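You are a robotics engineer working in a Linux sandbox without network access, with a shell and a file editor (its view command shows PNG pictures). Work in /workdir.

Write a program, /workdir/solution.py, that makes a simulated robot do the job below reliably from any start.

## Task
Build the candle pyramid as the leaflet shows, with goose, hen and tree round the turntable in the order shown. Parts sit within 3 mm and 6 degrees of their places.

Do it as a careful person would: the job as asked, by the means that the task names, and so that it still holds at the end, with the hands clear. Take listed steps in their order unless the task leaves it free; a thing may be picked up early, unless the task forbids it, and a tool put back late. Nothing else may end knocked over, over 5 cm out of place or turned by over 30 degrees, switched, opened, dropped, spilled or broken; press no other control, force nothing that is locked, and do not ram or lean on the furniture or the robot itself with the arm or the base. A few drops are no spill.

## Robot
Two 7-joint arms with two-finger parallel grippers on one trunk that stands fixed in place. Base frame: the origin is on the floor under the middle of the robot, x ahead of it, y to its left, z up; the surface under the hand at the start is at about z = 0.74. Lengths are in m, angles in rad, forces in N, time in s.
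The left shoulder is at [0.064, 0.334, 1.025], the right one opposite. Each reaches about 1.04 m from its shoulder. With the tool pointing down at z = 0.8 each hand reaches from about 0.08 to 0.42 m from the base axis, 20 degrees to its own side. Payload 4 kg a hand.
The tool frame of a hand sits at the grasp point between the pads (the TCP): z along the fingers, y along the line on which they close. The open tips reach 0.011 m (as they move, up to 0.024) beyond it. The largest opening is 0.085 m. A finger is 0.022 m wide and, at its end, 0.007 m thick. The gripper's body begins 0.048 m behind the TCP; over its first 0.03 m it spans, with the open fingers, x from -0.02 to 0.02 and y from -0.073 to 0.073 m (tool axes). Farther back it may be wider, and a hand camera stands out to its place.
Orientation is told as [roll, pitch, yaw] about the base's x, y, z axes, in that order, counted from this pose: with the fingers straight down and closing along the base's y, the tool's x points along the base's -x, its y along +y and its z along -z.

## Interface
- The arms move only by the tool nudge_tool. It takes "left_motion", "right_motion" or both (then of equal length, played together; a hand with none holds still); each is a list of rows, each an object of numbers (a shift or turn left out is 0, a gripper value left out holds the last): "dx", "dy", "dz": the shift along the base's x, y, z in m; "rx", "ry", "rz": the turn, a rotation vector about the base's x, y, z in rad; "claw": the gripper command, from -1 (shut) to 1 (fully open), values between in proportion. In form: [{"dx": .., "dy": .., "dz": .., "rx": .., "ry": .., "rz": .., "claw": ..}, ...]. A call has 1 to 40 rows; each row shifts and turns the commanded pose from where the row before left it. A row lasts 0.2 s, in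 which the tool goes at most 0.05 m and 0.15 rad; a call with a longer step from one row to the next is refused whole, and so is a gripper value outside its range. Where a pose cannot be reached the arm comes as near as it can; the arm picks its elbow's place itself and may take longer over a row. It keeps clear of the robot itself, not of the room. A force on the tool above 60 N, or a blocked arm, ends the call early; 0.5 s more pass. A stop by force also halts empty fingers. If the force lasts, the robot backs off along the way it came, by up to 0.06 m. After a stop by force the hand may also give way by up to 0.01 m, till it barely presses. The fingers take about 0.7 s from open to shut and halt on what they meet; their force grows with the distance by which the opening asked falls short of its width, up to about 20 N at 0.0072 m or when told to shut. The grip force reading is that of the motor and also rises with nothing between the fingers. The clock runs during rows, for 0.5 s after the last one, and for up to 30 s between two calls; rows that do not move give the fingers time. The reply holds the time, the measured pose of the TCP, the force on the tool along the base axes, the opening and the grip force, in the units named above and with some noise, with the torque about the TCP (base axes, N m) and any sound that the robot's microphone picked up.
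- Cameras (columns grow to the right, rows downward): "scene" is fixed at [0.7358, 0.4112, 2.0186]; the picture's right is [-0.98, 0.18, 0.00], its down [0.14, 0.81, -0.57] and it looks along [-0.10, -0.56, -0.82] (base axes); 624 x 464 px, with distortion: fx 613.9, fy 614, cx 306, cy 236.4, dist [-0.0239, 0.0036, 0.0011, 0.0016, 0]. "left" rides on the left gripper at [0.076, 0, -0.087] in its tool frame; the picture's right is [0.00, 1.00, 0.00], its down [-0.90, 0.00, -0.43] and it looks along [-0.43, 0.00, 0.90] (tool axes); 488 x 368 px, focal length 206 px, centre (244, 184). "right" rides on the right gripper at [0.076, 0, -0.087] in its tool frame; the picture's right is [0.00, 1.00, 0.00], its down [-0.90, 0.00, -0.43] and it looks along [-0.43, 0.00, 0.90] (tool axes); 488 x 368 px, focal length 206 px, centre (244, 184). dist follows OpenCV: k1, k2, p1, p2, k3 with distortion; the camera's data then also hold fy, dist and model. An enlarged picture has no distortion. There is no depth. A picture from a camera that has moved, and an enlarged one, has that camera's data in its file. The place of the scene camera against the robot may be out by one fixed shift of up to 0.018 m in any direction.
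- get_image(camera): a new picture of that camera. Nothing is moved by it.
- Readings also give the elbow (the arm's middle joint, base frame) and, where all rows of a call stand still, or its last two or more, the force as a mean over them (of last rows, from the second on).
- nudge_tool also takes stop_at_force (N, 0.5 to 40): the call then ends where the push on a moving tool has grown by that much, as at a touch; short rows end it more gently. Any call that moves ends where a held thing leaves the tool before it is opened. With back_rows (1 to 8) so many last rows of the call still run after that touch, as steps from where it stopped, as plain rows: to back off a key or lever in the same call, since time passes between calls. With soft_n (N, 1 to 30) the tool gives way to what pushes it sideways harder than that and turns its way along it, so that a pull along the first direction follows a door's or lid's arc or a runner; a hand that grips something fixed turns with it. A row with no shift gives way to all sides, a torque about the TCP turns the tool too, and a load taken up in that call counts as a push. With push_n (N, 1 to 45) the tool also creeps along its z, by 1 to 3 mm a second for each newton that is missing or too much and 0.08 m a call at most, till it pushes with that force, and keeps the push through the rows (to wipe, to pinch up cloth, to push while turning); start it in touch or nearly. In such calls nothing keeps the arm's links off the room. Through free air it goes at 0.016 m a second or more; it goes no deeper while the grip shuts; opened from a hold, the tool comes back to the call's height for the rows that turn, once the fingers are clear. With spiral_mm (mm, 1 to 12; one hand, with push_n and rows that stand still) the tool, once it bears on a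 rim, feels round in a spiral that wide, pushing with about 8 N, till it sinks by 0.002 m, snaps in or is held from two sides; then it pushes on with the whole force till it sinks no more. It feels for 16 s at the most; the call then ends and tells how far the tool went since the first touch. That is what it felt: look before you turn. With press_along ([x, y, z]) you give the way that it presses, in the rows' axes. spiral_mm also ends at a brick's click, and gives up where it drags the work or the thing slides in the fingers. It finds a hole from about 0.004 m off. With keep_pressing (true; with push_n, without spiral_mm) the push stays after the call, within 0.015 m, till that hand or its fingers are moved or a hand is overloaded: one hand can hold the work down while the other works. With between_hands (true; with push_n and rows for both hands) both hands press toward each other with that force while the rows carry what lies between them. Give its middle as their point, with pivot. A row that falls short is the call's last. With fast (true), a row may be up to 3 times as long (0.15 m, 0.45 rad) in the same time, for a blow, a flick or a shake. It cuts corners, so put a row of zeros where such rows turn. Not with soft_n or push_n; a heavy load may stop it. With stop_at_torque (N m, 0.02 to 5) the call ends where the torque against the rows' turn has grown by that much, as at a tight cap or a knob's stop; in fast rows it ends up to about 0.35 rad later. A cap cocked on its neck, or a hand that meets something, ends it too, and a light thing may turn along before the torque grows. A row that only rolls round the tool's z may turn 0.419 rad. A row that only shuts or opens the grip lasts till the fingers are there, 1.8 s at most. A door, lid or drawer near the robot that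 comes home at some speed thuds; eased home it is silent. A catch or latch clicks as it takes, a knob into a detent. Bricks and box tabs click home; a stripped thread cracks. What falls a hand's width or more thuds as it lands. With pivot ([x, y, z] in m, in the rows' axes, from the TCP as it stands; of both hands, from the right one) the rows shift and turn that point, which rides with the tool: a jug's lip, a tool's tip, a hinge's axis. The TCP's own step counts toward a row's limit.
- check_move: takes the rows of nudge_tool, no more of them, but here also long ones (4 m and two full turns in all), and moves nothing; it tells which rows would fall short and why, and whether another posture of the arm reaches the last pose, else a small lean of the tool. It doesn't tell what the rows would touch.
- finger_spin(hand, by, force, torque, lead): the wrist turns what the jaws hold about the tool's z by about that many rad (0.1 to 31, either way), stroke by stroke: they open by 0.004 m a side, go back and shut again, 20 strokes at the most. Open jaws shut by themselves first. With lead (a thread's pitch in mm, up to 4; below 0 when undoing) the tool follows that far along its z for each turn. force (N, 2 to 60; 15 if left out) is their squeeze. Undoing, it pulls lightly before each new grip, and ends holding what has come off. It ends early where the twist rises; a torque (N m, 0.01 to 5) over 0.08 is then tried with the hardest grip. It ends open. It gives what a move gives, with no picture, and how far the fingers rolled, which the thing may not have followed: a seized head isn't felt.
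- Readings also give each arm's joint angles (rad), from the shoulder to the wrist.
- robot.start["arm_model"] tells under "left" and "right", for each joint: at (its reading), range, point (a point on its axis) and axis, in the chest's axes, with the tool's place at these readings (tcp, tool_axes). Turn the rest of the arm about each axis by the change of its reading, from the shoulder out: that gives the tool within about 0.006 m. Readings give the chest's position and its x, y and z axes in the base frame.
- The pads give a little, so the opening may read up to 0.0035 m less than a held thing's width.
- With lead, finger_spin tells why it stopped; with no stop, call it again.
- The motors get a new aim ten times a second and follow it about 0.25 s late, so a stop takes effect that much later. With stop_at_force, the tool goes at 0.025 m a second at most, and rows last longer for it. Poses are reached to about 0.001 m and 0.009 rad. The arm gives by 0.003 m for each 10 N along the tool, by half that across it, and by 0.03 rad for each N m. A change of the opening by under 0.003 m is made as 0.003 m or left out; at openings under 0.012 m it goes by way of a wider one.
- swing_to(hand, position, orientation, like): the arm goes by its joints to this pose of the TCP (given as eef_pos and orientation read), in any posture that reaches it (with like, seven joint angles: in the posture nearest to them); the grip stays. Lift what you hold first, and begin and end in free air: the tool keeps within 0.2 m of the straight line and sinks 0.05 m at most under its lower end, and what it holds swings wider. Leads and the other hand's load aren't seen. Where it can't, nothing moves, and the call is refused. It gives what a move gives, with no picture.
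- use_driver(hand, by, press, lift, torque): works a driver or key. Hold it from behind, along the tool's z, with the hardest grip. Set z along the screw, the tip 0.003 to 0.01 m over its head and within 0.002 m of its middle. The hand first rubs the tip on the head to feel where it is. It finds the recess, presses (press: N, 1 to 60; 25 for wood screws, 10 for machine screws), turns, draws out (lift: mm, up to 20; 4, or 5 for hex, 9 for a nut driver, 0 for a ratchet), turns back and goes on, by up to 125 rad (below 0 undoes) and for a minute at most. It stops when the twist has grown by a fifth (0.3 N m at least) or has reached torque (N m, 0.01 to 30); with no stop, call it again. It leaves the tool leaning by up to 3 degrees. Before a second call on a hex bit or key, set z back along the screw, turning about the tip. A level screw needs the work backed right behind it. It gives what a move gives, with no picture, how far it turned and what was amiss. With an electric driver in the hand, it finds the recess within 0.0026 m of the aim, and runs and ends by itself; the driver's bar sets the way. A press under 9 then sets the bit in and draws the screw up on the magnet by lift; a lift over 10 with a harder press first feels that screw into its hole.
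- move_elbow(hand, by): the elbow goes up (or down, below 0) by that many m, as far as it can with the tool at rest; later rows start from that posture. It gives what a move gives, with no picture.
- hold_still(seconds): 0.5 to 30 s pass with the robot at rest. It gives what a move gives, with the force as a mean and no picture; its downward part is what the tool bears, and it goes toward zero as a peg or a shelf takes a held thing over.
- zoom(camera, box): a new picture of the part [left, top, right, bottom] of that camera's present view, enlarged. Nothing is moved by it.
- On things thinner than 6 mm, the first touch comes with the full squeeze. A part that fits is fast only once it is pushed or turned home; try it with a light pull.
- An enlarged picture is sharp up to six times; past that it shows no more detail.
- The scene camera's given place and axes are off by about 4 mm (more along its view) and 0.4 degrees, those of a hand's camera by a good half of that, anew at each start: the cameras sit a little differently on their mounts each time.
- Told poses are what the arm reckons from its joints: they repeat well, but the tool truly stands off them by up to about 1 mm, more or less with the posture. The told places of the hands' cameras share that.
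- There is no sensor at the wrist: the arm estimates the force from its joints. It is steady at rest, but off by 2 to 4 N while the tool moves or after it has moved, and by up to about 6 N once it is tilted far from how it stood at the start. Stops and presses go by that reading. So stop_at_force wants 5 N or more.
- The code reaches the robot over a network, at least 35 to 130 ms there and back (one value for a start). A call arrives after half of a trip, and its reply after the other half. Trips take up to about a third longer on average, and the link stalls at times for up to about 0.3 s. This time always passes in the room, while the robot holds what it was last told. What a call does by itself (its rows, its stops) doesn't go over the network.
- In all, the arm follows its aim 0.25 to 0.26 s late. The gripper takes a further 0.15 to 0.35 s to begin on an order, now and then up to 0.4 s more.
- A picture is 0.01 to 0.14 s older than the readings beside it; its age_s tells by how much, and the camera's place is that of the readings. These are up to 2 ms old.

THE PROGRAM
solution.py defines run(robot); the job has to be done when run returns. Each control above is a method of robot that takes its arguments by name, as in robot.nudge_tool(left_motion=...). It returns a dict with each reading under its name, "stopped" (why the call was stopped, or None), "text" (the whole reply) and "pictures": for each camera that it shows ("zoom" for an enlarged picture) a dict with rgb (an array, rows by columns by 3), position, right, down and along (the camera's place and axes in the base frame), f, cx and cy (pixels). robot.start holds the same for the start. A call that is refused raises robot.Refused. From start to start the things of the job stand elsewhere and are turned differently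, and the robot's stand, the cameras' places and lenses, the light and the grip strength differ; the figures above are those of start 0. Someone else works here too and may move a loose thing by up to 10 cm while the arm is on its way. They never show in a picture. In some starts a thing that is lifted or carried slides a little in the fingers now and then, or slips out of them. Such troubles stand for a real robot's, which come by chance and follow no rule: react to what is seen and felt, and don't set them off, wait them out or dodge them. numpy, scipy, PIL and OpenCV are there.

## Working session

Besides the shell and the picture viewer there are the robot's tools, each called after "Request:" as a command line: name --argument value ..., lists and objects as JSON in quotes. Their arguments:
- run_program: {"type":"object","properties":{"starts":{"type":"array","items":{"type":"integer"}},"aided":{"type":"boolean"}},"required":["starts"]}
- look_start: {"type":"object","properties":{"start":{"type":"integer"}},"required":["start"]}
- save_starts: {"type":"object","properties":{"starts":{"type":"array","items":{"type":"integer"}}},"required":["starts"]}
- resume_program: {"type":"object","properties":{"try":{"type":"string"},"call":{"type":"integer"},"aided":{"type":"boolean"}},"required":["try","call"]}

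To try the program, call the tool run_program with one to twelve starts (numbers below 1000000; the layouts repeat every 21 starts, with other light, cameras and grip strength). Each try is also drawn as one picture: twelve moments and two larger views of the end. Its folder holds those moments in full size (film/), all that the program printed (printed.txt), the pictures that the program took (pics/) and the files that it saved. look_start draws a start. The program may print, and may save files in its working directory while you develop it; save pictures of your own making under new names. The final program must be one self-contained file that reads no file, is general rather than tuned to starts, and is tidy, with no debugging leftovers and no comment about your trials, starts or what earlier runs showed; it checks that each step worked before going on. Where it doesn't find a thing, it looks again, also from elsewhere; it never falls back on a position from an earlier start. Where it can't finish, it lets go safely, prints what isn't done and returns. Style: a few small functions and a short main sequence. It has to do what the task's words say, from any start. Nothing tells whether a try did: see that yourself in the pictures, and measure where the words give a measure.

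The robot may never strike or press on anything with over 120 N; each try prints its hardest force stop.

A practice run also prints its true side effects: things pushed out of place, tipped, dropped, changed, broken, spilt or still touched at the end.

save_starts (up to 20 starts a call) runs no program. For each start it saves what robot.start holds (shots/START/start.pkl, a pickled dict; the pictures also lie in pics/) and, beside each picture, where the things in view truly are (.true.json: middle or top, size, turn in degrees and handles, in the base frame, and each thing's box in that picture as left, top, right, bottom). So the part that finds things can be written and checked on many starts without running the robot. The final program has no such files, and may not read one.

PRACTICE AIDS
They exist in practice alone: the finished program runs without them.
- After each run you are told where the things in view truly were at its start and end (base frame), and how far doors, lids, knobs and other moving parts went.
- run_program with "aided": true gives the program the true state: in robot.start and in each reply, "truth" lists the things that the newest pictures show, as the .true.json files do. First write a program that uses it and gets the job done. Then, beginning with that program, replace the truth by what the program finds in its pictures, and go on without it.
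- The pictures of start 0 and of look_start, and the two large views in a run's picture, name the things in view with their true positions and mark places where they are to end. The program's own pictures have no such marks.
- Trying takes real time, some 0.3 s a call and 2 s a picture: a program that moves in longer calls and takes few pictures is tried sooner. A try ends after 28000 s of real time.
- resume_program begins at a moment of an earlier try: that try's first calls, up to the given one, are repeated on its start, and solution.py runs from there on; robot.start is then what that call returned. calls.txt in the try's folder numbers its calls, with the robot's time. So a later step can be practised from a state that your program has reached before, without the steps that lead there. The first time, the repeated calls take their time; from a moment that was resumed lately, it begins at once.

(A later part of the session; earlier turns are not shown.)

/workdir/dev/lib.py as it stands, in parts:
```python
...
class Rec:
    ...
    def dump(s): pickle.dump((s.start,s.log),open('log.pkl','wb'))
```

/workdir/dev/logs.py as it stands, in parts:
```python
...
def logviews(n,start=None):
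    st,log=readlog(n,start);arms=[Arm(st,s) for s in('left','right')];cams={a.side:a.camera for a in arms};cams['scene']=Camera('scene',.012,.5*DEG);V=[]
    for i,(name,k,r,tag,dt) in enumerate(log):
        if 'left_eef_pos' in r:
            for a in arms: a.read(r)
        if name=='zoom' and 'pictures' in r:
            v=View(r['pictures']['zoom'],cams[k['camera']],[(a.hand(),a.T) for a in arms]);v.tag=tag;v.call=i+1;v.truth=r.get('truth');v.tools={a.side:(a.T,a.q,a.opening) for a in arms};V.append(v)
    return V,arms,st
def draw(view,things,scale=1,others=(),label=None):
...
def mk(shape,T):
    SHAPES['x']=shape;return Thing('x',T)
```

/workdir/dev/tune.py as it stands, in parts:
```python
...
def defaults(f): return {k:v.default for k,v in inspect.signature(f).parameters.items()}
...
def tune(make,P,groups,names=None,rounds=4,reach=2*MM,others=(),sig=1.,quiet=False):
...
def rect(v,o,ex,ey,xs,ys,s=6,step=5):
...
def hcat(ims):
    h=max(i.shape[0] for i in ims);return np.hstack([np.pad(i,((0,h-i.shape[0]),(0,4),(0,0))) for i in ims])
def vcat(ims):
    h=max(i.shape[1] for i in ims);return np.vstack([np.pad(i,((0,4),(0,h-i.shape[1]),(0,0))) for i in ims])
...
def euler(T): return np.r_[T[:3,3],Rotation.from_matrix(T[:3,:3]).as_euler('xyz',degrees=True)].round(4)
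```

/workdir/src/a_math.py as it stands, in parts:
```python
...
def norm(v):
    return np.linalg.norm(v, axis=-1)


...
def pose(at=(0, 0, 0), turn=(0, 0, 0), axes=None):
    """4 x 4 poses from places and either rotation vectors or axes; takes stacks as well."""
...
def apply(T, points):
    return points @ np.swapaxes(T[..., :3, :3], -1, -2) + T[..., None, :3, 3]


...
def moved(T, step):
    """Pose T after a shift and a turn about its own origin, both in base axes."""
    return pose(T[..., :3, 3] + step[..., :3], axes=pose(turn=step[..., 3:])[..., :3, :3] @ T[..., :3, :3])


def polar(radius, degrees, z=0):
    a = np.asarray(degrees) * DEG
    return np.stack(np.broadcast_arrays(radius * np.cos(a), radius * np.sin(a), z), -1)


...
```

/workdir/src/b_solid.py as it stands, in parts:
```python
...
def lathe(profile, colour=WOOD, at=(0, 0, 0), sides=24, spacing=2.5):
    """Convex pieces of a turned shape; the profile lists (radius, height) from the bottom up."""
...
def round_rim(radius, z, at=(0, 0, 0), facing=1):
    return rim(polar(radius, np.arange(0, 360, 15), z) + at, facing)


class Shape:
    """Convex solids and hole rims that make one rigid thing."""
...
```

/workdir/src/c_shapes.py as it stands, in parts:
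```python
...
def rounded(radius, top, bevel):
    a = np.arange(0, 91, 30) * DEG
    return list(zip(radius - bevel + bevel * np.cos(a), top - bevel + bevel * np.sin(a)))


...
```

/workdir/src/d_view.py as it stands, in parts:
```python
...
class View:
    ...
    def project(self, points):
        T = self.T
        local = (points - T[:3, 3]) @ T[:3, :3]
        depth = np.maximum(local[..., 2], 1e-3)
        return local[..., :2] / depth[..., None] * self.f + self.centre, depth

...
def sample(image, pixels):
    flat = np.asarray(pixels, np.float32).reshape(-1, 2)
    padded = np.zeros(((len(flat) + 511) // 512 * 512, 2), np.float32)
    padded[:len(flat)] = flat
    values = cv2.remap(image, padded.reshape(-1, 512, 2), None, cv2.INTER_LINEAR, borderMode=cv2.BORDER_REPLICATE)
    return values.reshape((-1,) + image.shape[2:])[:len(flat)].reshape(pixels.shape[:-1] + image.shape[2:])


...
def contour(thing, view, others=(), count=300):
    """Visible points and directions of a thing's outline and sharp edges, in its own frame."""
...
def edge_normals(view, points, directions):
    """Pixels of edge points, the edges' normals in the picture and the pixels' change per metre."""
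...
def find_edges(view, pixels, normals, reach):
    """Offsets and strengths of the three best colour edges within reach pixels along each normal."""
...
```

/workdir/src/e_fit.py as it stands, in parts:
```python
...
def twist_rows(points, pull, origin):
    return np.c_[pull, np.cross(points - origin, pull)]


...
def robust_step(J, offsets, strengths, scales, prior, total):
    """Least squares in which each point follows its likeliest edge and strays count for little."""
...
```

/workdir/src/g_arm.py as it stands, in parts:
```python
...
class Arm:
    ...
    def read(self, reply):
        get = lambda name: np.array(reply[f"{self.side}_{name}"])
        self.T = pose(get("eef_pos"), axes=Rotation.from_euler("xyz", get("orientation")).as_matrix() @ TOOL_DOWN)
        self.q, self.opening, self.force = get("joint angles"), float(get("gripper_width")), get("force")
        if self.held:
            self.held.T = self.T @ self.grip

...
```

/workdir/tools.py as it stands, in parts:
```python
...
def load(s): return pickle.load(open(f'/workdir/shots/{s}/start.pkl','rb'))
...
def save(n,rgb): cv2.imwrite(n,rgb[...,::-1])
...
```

View /workdir/tmp/a.png

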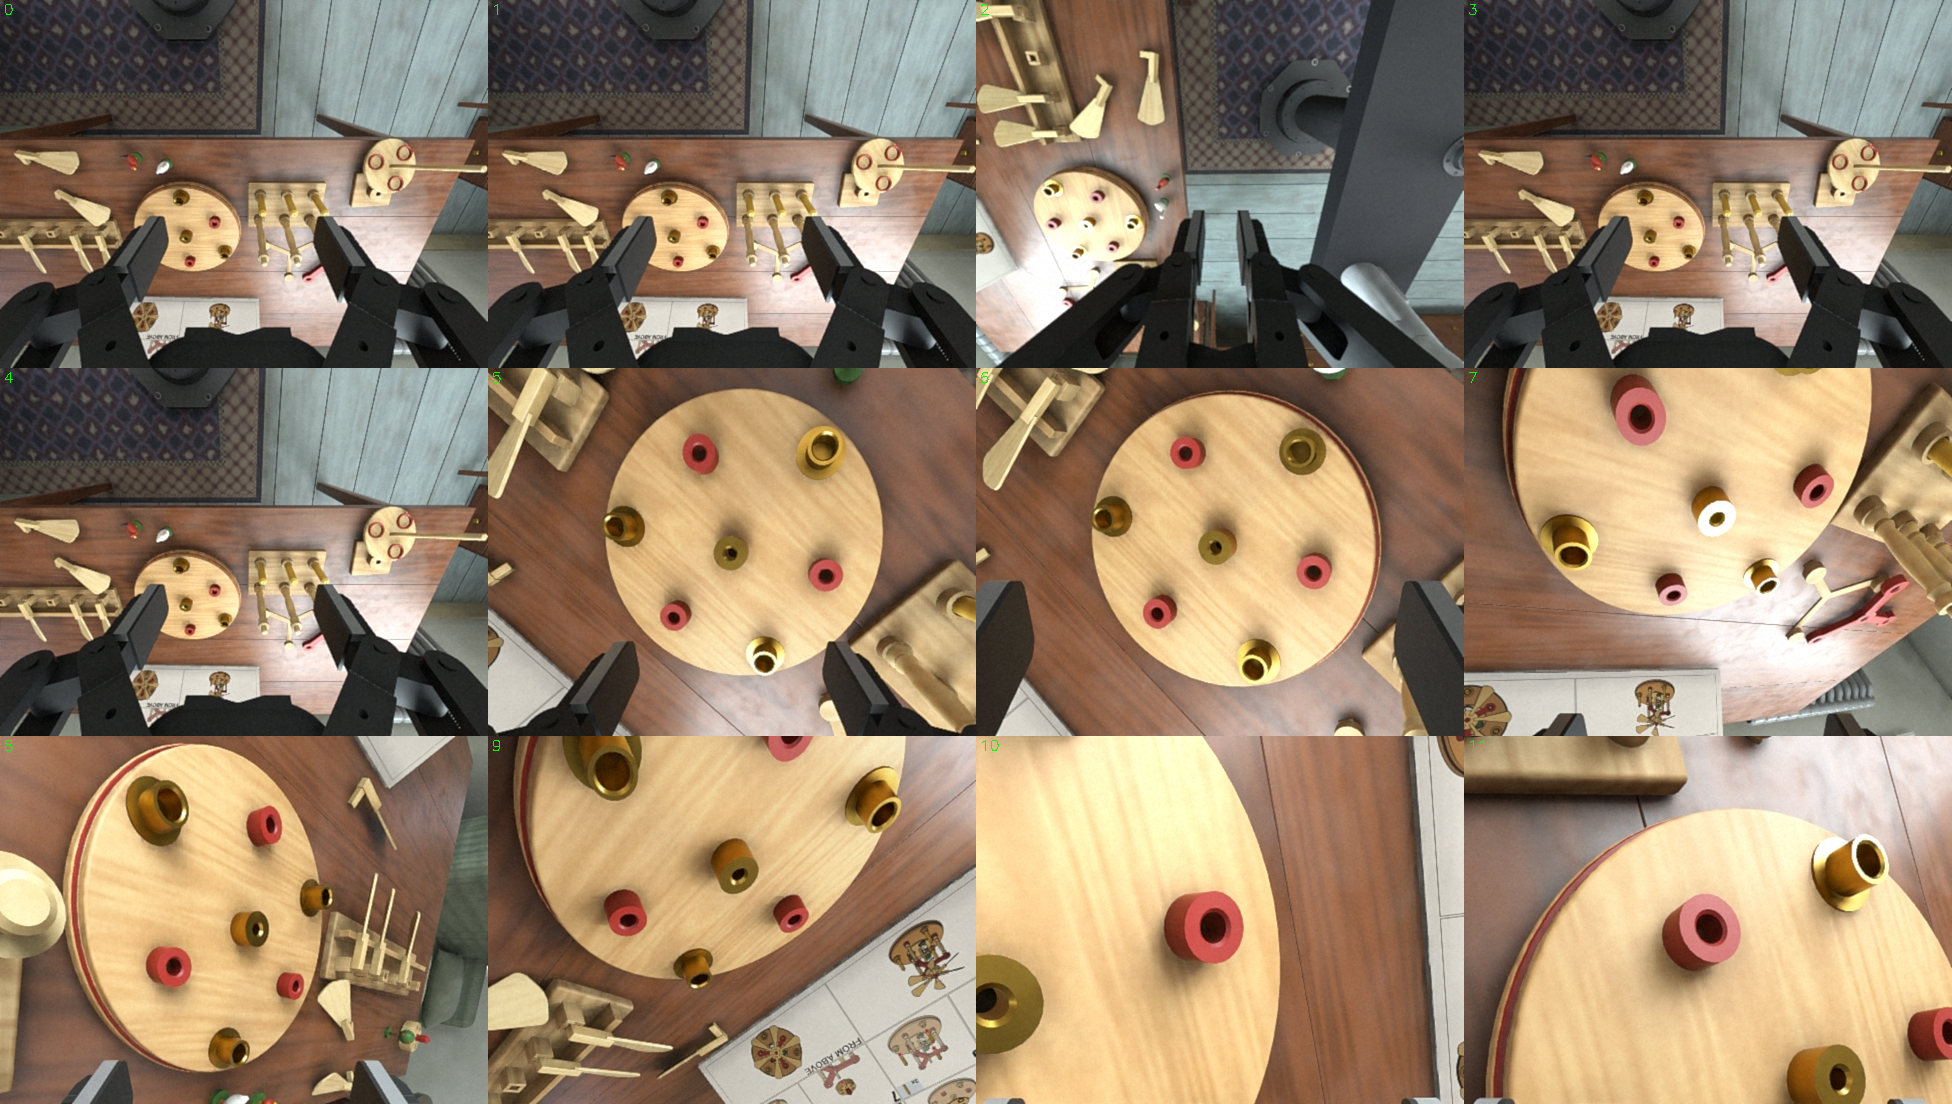

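View /workdir/tmp/b.png

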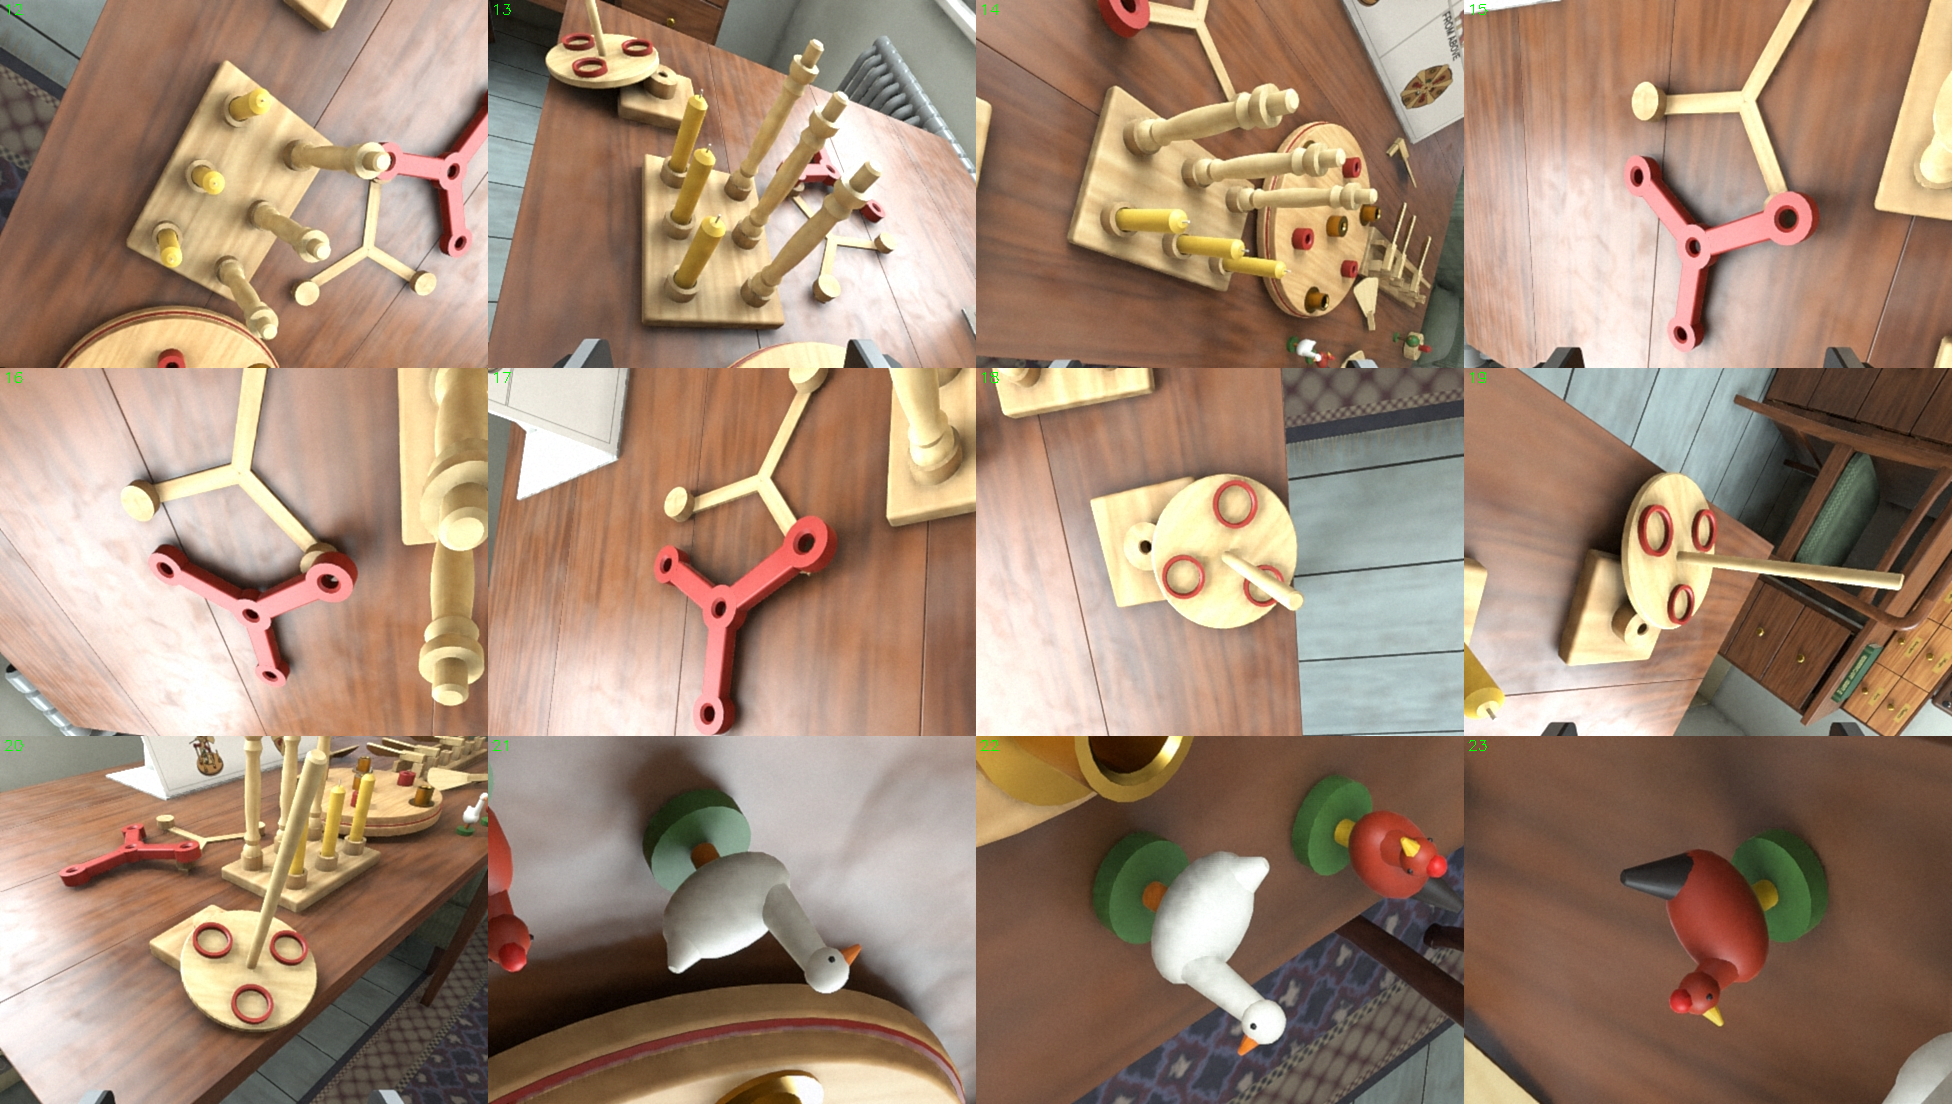

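View /workdir/tmp/c.png

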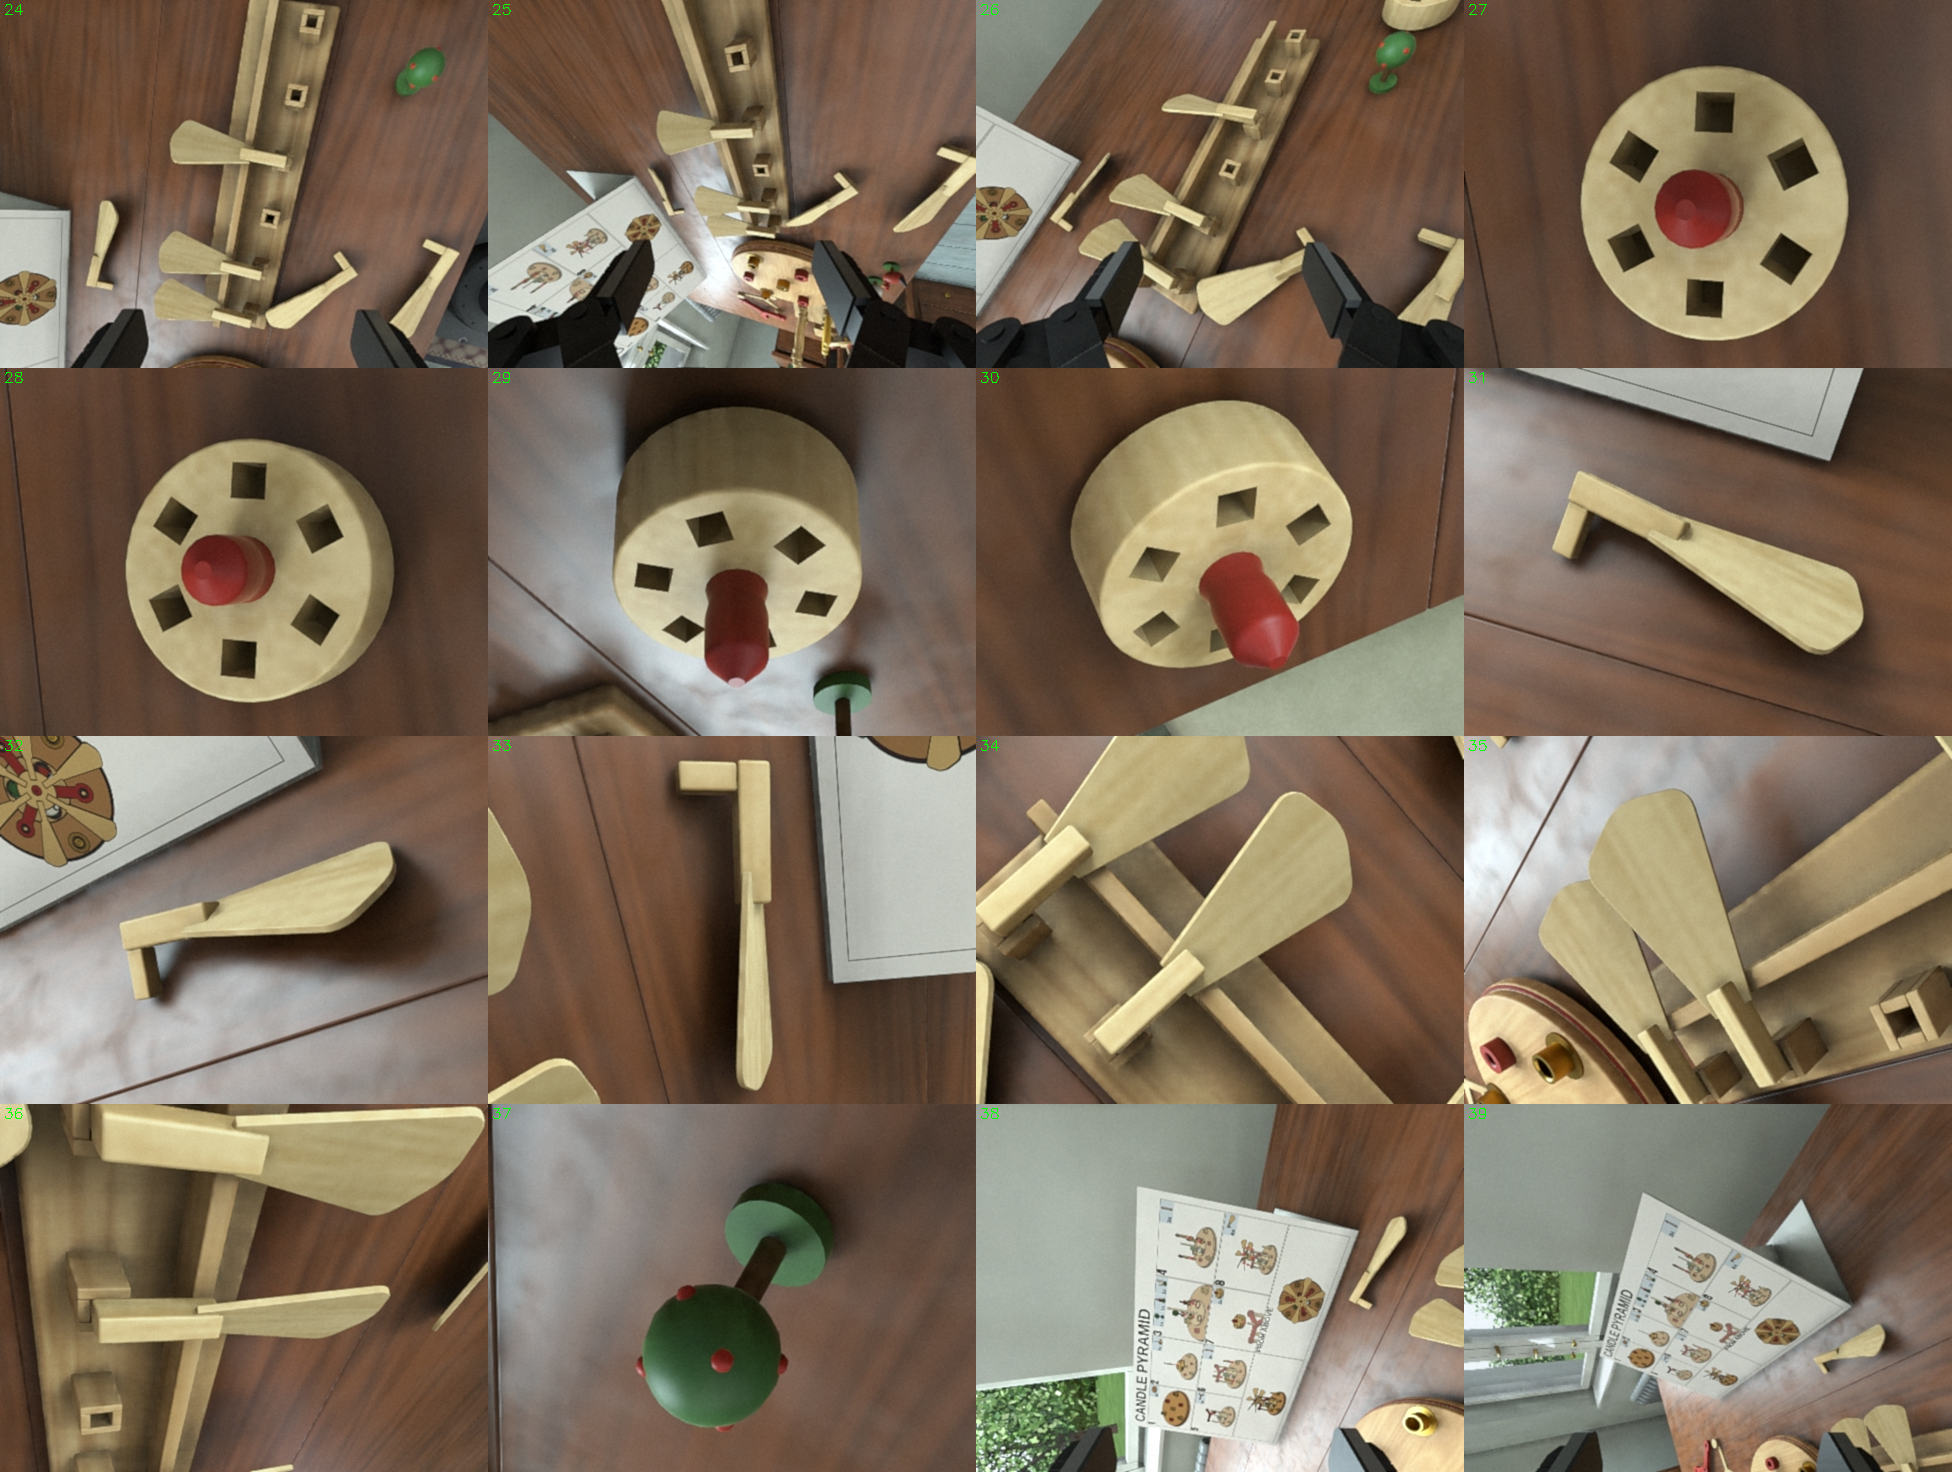

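```bash
cd /workdir; cat >> dev/tune.py <<'EOF'
def tune2(make,P,groups,names=None,rounds=4,reach=2*MM,others=(),sig=1.,cams=(),quiet=False):
    """like tune, but these cameras' fixes are solved for as well"""
    P=dict(P);names=list(P) if names is None else list(names);n0=len(names);n=n0+6*len(cams)
    for it in range(rounds):
        sh=make(**P);H=0;g=0;ms=[]
        var=[make(**{**P,k:P[k]+.1}) for k in names]
        trees=[cKDTree(np.c_[s.edges[:,:3],.003*abs(s.edges[:,3:6])]) for s in var]
        for Ts,views,sp in groups:
            th=[mk(sh,T) for T in Ts];fit(th,views,[sp]*len(th),others,reach=reach);Ts[:]=[t.T for t in th];ms+=[round(float(t.match),2) for t in th]
            A=[];b=[]
            for ti,t in enumerate(th):
                for k,v in enumerate(views):
                    e=contour(t,v,th+list(others),600)
                    if len(e)<10: continue
                    Xw=apply(t.T,e[:,:3]);px,nn,pull=edge_normals(v,Xw,e[:,3:]@t.T[:3,:3].T)
                    span=max(3,reach/(1+it*.4)*np.median(norm(pull)))
                    off,st=find_edges(v,px,nn,span)
                    J=np.zeros((len(e),n+6*len(th)+6*len(views)))
                    for j,s in enumerate(var):
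                        _,i=trees[j].query(np.c_[e[:,:3],.003*abs(e[:,3:6])])
                        d=s.edges[i,:3]-e[:,:3];d-=e[:,3:6]*(d*e[:,3:6]).sum(1)[:,None]
                        d[norm(d)>.4*MM]=0
                        J[:,j]=(d@t.T[:3,:3].T*pull).sum(1)/.1
                    J[:,n+6*ti:][:,:6]=twist_rows(Xw,pull,t.T[:3,3])
                    J[:,n+6*len(th)+6*k:][:,:6]=-twist_rows(Xw,pull,v.T[:3,3])
                    if v.camera in cams: J[:,n0+6*cams.index(v.camera):][:,:6]=-twist_rows(Xw,pull,v.T[:3,3])@np.kron(np.eye(2),v.T[:3,:3])
                    A.append(J);b.append((off,st,np.full(len(e),span)))
            if not A: continue
            J=np.vstack(A);off,st,sc=map(np.concatenate,zip(*b))
            prior=np.r_[np.full(n0,sig),np.tile(np.repeat([.01,.02],3),len(cams)),np.tile(sp,len(th)),np.tile(VIEW_SLIP,len(views))]**-2.
            step,info=robust_step(J,off,st,sc,prior,0*prior)
            Hs=np.linalg.inv(np.linalg.inv(info)[:n,:n]);H=H+Hs;g=g+Hs@step[:n]
        d=np.linalg.solve(H,g)
        for k,x in zip(names,d): P[k]=float(P[k]+x)
        for k,c in enumerate(cams): c.fix=c.fix@moved(np.eye(4),d[n0+6*k:][:6])
    print(ms,', '.join(f'{k}={P[k]:.2f}' for k in names))
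    if not quiet: print('   sd',np.sqrt(np.diag(np.linalg.inv(H))).round(4))
    for c in cams: print('   fix',gap(np.eye(4),c.fix)*1000)
    return P
EOF
cat > dev/t5.py <<'EOF'
exec(open('/workdir/dev/tune.py').read())
V,arms,st=logviews(8)
for a,f in zip(arms,pickle.load(open('tmp/fix8.pkl','rb'))): a.camera.fix=f
def base(R0=118,h0=12,R=115,h=30,rs=75,r1=12.,z1=43.7,hs=5.5,rc=95,r2=10.7,z2=48,hc=8.2,rf=17.,zf=31,rb=12.9,zb=46,hb=5.2):
    s=lathe([(R0,0),(R0,h0)],sides=64,spacing=4)+lathe([(R,h0+4)]+rounded(R,h,2),sides=64,spacing=4);r=[]
    for a in (90,210,330):
        s+=lathe([(r1,h),(r1,z1)],RED,polar(rs,a));r+=[round_rim(hs,z1,polar(rs,a))]
        s+=lathe([(rf,h),(rf,zf),(r2,zf),(r2,z2)],OTHER,polar(rc,a+180));r+=[round_rim(hc,z2,polar(rc,a+180))]
    s+=lathe([(rb,h),(rb,zb)],OTHER);r+=[round_rim(hb,zb)]
    return Shape(s,r)
P=defaults(base);Ts=[pose((.702,.131,.74),Z*-90*DEG)];Vb=V[5:12]
for it in range(3):
    P=tune2(base,P,[(Ts,Vb,FLAT)],[n for n in P if n not in('zf',)],2,cams=[arms[0].camera]);P['zf']=P['h']+1;print(euler(Ts[0]))
b=mk(base(**P),Ts[0])
pickle.dump([a.camera.fix for a in arms],open('tmp/fix8b.pkl','wb'))
save('tmp/a.png',vcat([hcat([draw(V[i],[b],2) for i in (7,8)]),hcat([draw(V[i],[b],2) for i in (10,11)])]))
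EOF
time python dev/t5.py
```

```text
[0.85] R0=116.70, h0=12.92, R=114.10, h=29.63, rs=74.05, r1=11.88, z1=42.91, hs=5.08, rc=94.08, r2=10.70, z2=47.42, hc=8.19, rf=16.92, rb=12.85, zb=45.38, hb=5.52
   sd [0.1969 0.3293 0.1885 0.1368 0.1271 0.0397 0.1436 0.0854 0.1571 0.0536 0.1467 0.0811 0.0524 0.059  0.1822 0.1491 0.0002 0.0002 0.0004 0.0007 0.0008 0.001 ]
   fix [ 1.7054  0.4044  1.6612 -1.3922 -0.7013 -0.7517]
[  0.7007   0.1316   0.74    -0.0251   0.0663 -90.0002]
[0.87] R0=116.63, h0=12.75, R=114.15, h=29.45, rs=74.08, r1=11.89, z1=42.72, hs=5.05, rc=94.12, r2=10.67, z2=47.26, hc=8.20, rf=16.96, rb=12.85, zb=45.17, hb=5.68
   sd [0.1965 0.3511 0.1879 0.1425 0.1266 0.0395 0.1483 0.0857 0.1568 0.0542 0.1524 0.0809 0.0536 0.0589 0.1854 0.1309 0.0002 0.0002 0.0004 0.0007 0.0008 0.001 ]
   fix [ 1.6686  0.4037  1.6905 -1.3335 -0.6999 -0.8929]
[  0.7007   0.1316   0.7401  -0.0512   0.0766 -89.9959]
[0.87] R0=116.63, h0=12.63, R=114.16, h=29.37, rs=74.09, r1=11.89, z1=42.62, hs=5.07, rc=94.15, r2=10.68, z2=47.15, hc=8.20, rf=16.97, rb=12.85, zb=45.09, hb=5.68
   sd [0.1972 0.3544 0.1881 0.1472 0.1269 0.0397 0.1527 0.0864 0.1569 0.0544 0.1557 0.0814 0.054  0.0589 0.188  0.1308 0.0002 0.0002 0.0004 0.0007 0.0008 0.001 ]
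   fix [ 1.6526  0.4073  1.7112 -1.2773 -0.7053 -0.8824]
[  0.7007   0.1315   0.7401  -0.0632   0.0779 -89.9801]
real	0m34.796s
user	0m51.030s
sys	0m0.593s
```

View /workdir/tmp/a.png

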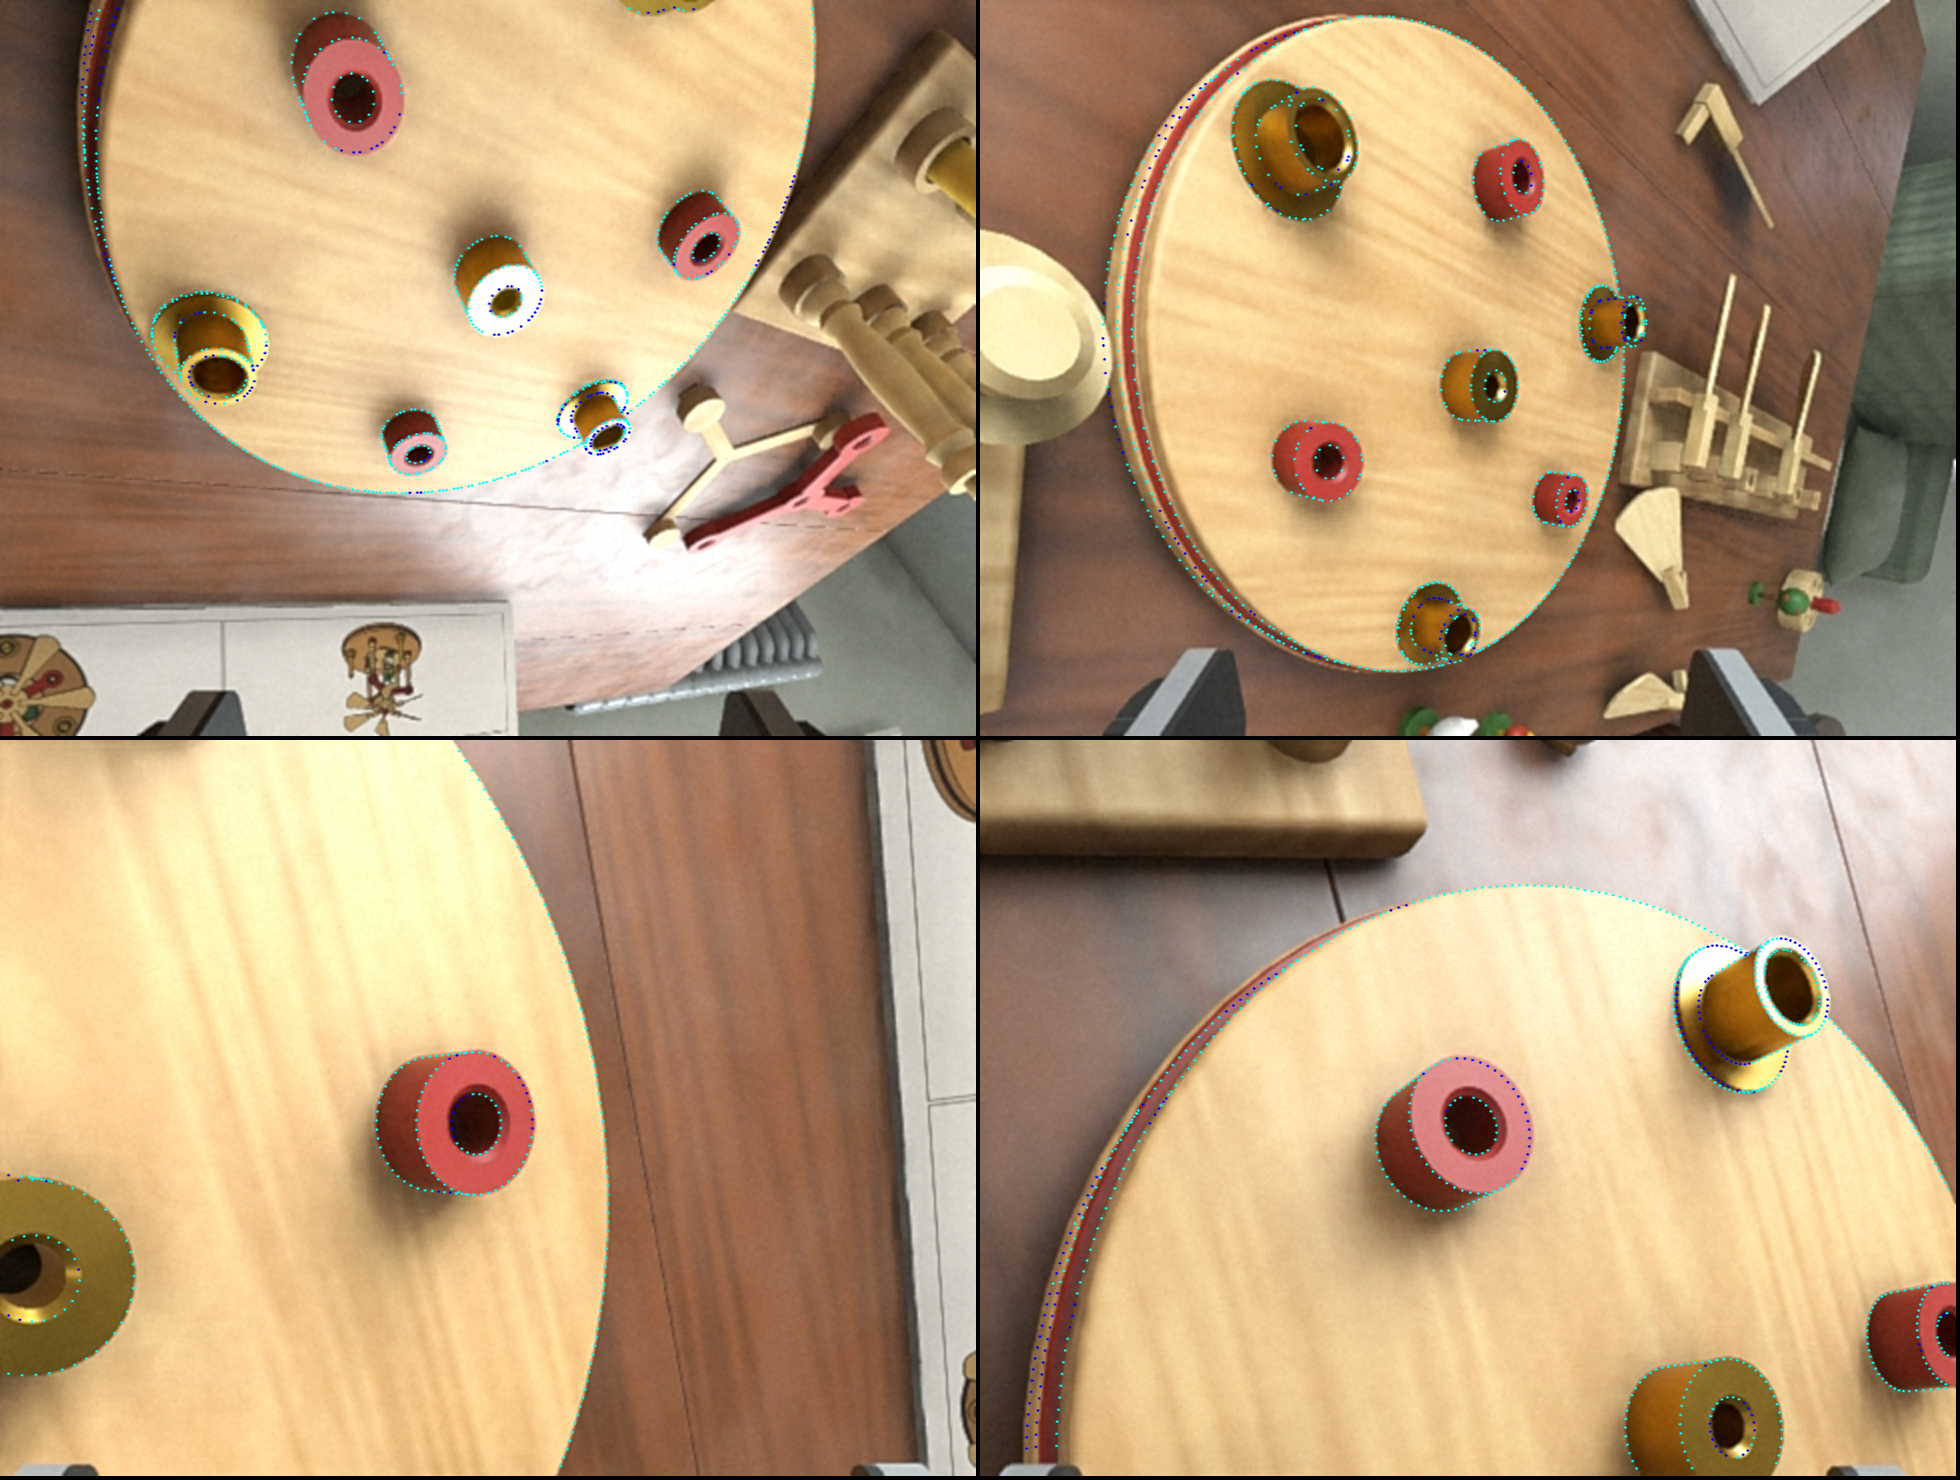

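```bash
cd /workdir; cat > dev/t5.py <<'EOF'
exec(open('/workdir/dev/tune.py').read())
V,arms,st=logviews(8)
for a,f in zip(arms,pickle.load(open('tmp/fix8b.pkl','rb'))): a.camera.fix=f
def base(R0=118,h0=10,Rr=116,hr0=13,hr=18,R=114.2,h=30,bev=2,rs=74,r1=12.,z1=44,hs=6.7,hs2=5.3,rc=94,r2=10.7,z2=48,hc=8.6,hc2=7.4,rf=17.,zf=31,rb=13,zb=46,hb=5.8,hb2=4.4):
    s=lathe([(R0,0),(R0,h0)],sides=64,spacing=4)+lathe([(Rr,hr0),(Rr,hr)],sides=64,spacing=4)+lathe([(R,hr-1)]+rounded(R,h,bev),sides=64,spacing=4);r=[]
    for a in (90,210,330):
        s+=lathe([(r1,h),(r1,z1)],RED,polar(rs,a));r+=[round_rim(hs,z1,polar(rs,a))]
        s+=lathe([(rf,h),(rf,zf),(r2,zf),(r2,z2)],OTHER,polar(rc,a+180));r+=[round_rim(hc,z2,polar(rc,a+180))]
    s+=lathe([(rb,h),(rb,zb)],OTHER);r+=[round_rim(hb,zb)]
    return Shape(s,r)
P=defaults(base);Ts=[pose((.7007,.1316,.74),Z*-90*DEG)];Vb=V[5:12]
FL=np.array([.02,.02,.003,.002,.002,.5])
for it in range(2):
    P=tune2(base,P,[(Ts,Vb,FL)],[n for n in P if n not in('zf','h','z2','rs','rc','hs2','hc2','hb2')],2,cams=[arms[0].camera],reach=1.3*MM);print(euler(Ts[0]))
b=mk(base(**P),Ts[0])
pickle.dump([a.camera.fix for a in arms],open('tmp/fix8b.pkl','wb'))
# unwrap the side
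def unwrap(v,T,R,a0):
    a=np.linspace(a0-20,a0+20,300);z=np.arange(36,-4,-.1)
    p=apply(T,(polar(R,a[None,:],z[:,None])*MM).reshape(-1,3)).reshape(len(z),len(a),3)
    im=sample(v.rgb,v.project(p)[0]).copy()
    for k in range(0,36,5): im[int((36-k)*10),::4]=(0,255,255);cv2.putText(im,str(k),(0,int((36-k)*10)),0,.4,(255,255,255))
    return im
rows=[]
for i in (8,9,7):
    e=apply(inv(b.T),V[i].T[None,:3,3])[0];a0=np.degrees(np.arctan2(e[1],e[0]));print(i,np.degrees(np.arctan2(e[2],norm(e[:2])-.116)))
    rows.append(hcat([unwrap(V[i],b.T,R,a0) for R in (114,116,118)]+[rect(V[k],b.T[:3,3]+[0,0,.046],X,Y,(-20,20),(-20,20),10,5) for k in ({8:(10,),9:(5,),7:(11,)}[i])]))
save('tmp/a.png',vcat(rows))
EOF
time python dev/t5.py
```

```text
[0.86] R0=118.14, h0=9.01, Rr=116.68, hr0=12.99, hr=18.29, R=114.04, bev=2.01, r1=11.88, z1=43.35, hs=5.22, r2=10.63, hc=8.25, rf=16.93, rb=12.88, zb=45.77, hb=5.82
   sd [0.0738 0.4036 0.0677 0.4876 0.3086 0.088  0.2156 0.0332 0.0972 0.0895 0.057  0.0803 0.0494 0.0515 0.1452 0.0956 0.0003 0.0003 0.0004 0.0008 0.0008 0.0011]
   fix [ 1.8432  0.3968  1.5759 -1.6429 -0.9613 -0.5189]
[  0.7006   0.1316   0.74    -0.0354   0.0614 -90.005 ]
[0.88] R0=118.08, h0=8.56, Rr=116.70, hr0=12.79, hr=18.28, R=114.02, bev=1.99, r1=11.87, z1=43.32, hs=5.09, r2=10.61, hc=8.25, rf=16.93, rb=12.88, zb=45.76, hb=5.83
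   sd [0.0751 0.4184 0.0675 0.4697 0.3075 0.0878 0.2154 0.0335 0.0979 0.0875 0.0568 0.0801 0.049  0.0515 0.1447 0.0934 0.0003 0.0003 0.0004 0.0008 0.0008 0.0011]
   fix [ 1.8759  0.3938  1.5604 -1.6947 -1.0725 -0.3324]
[  0.7006   0.1316   0.74    -0.0524   0.0897 -90.0118]
8 74.40724101707755
9 69.11495818885076
7 79.39349173400883
real	0m27.235s
user	0m37.613s
sys	0m1.735s
```

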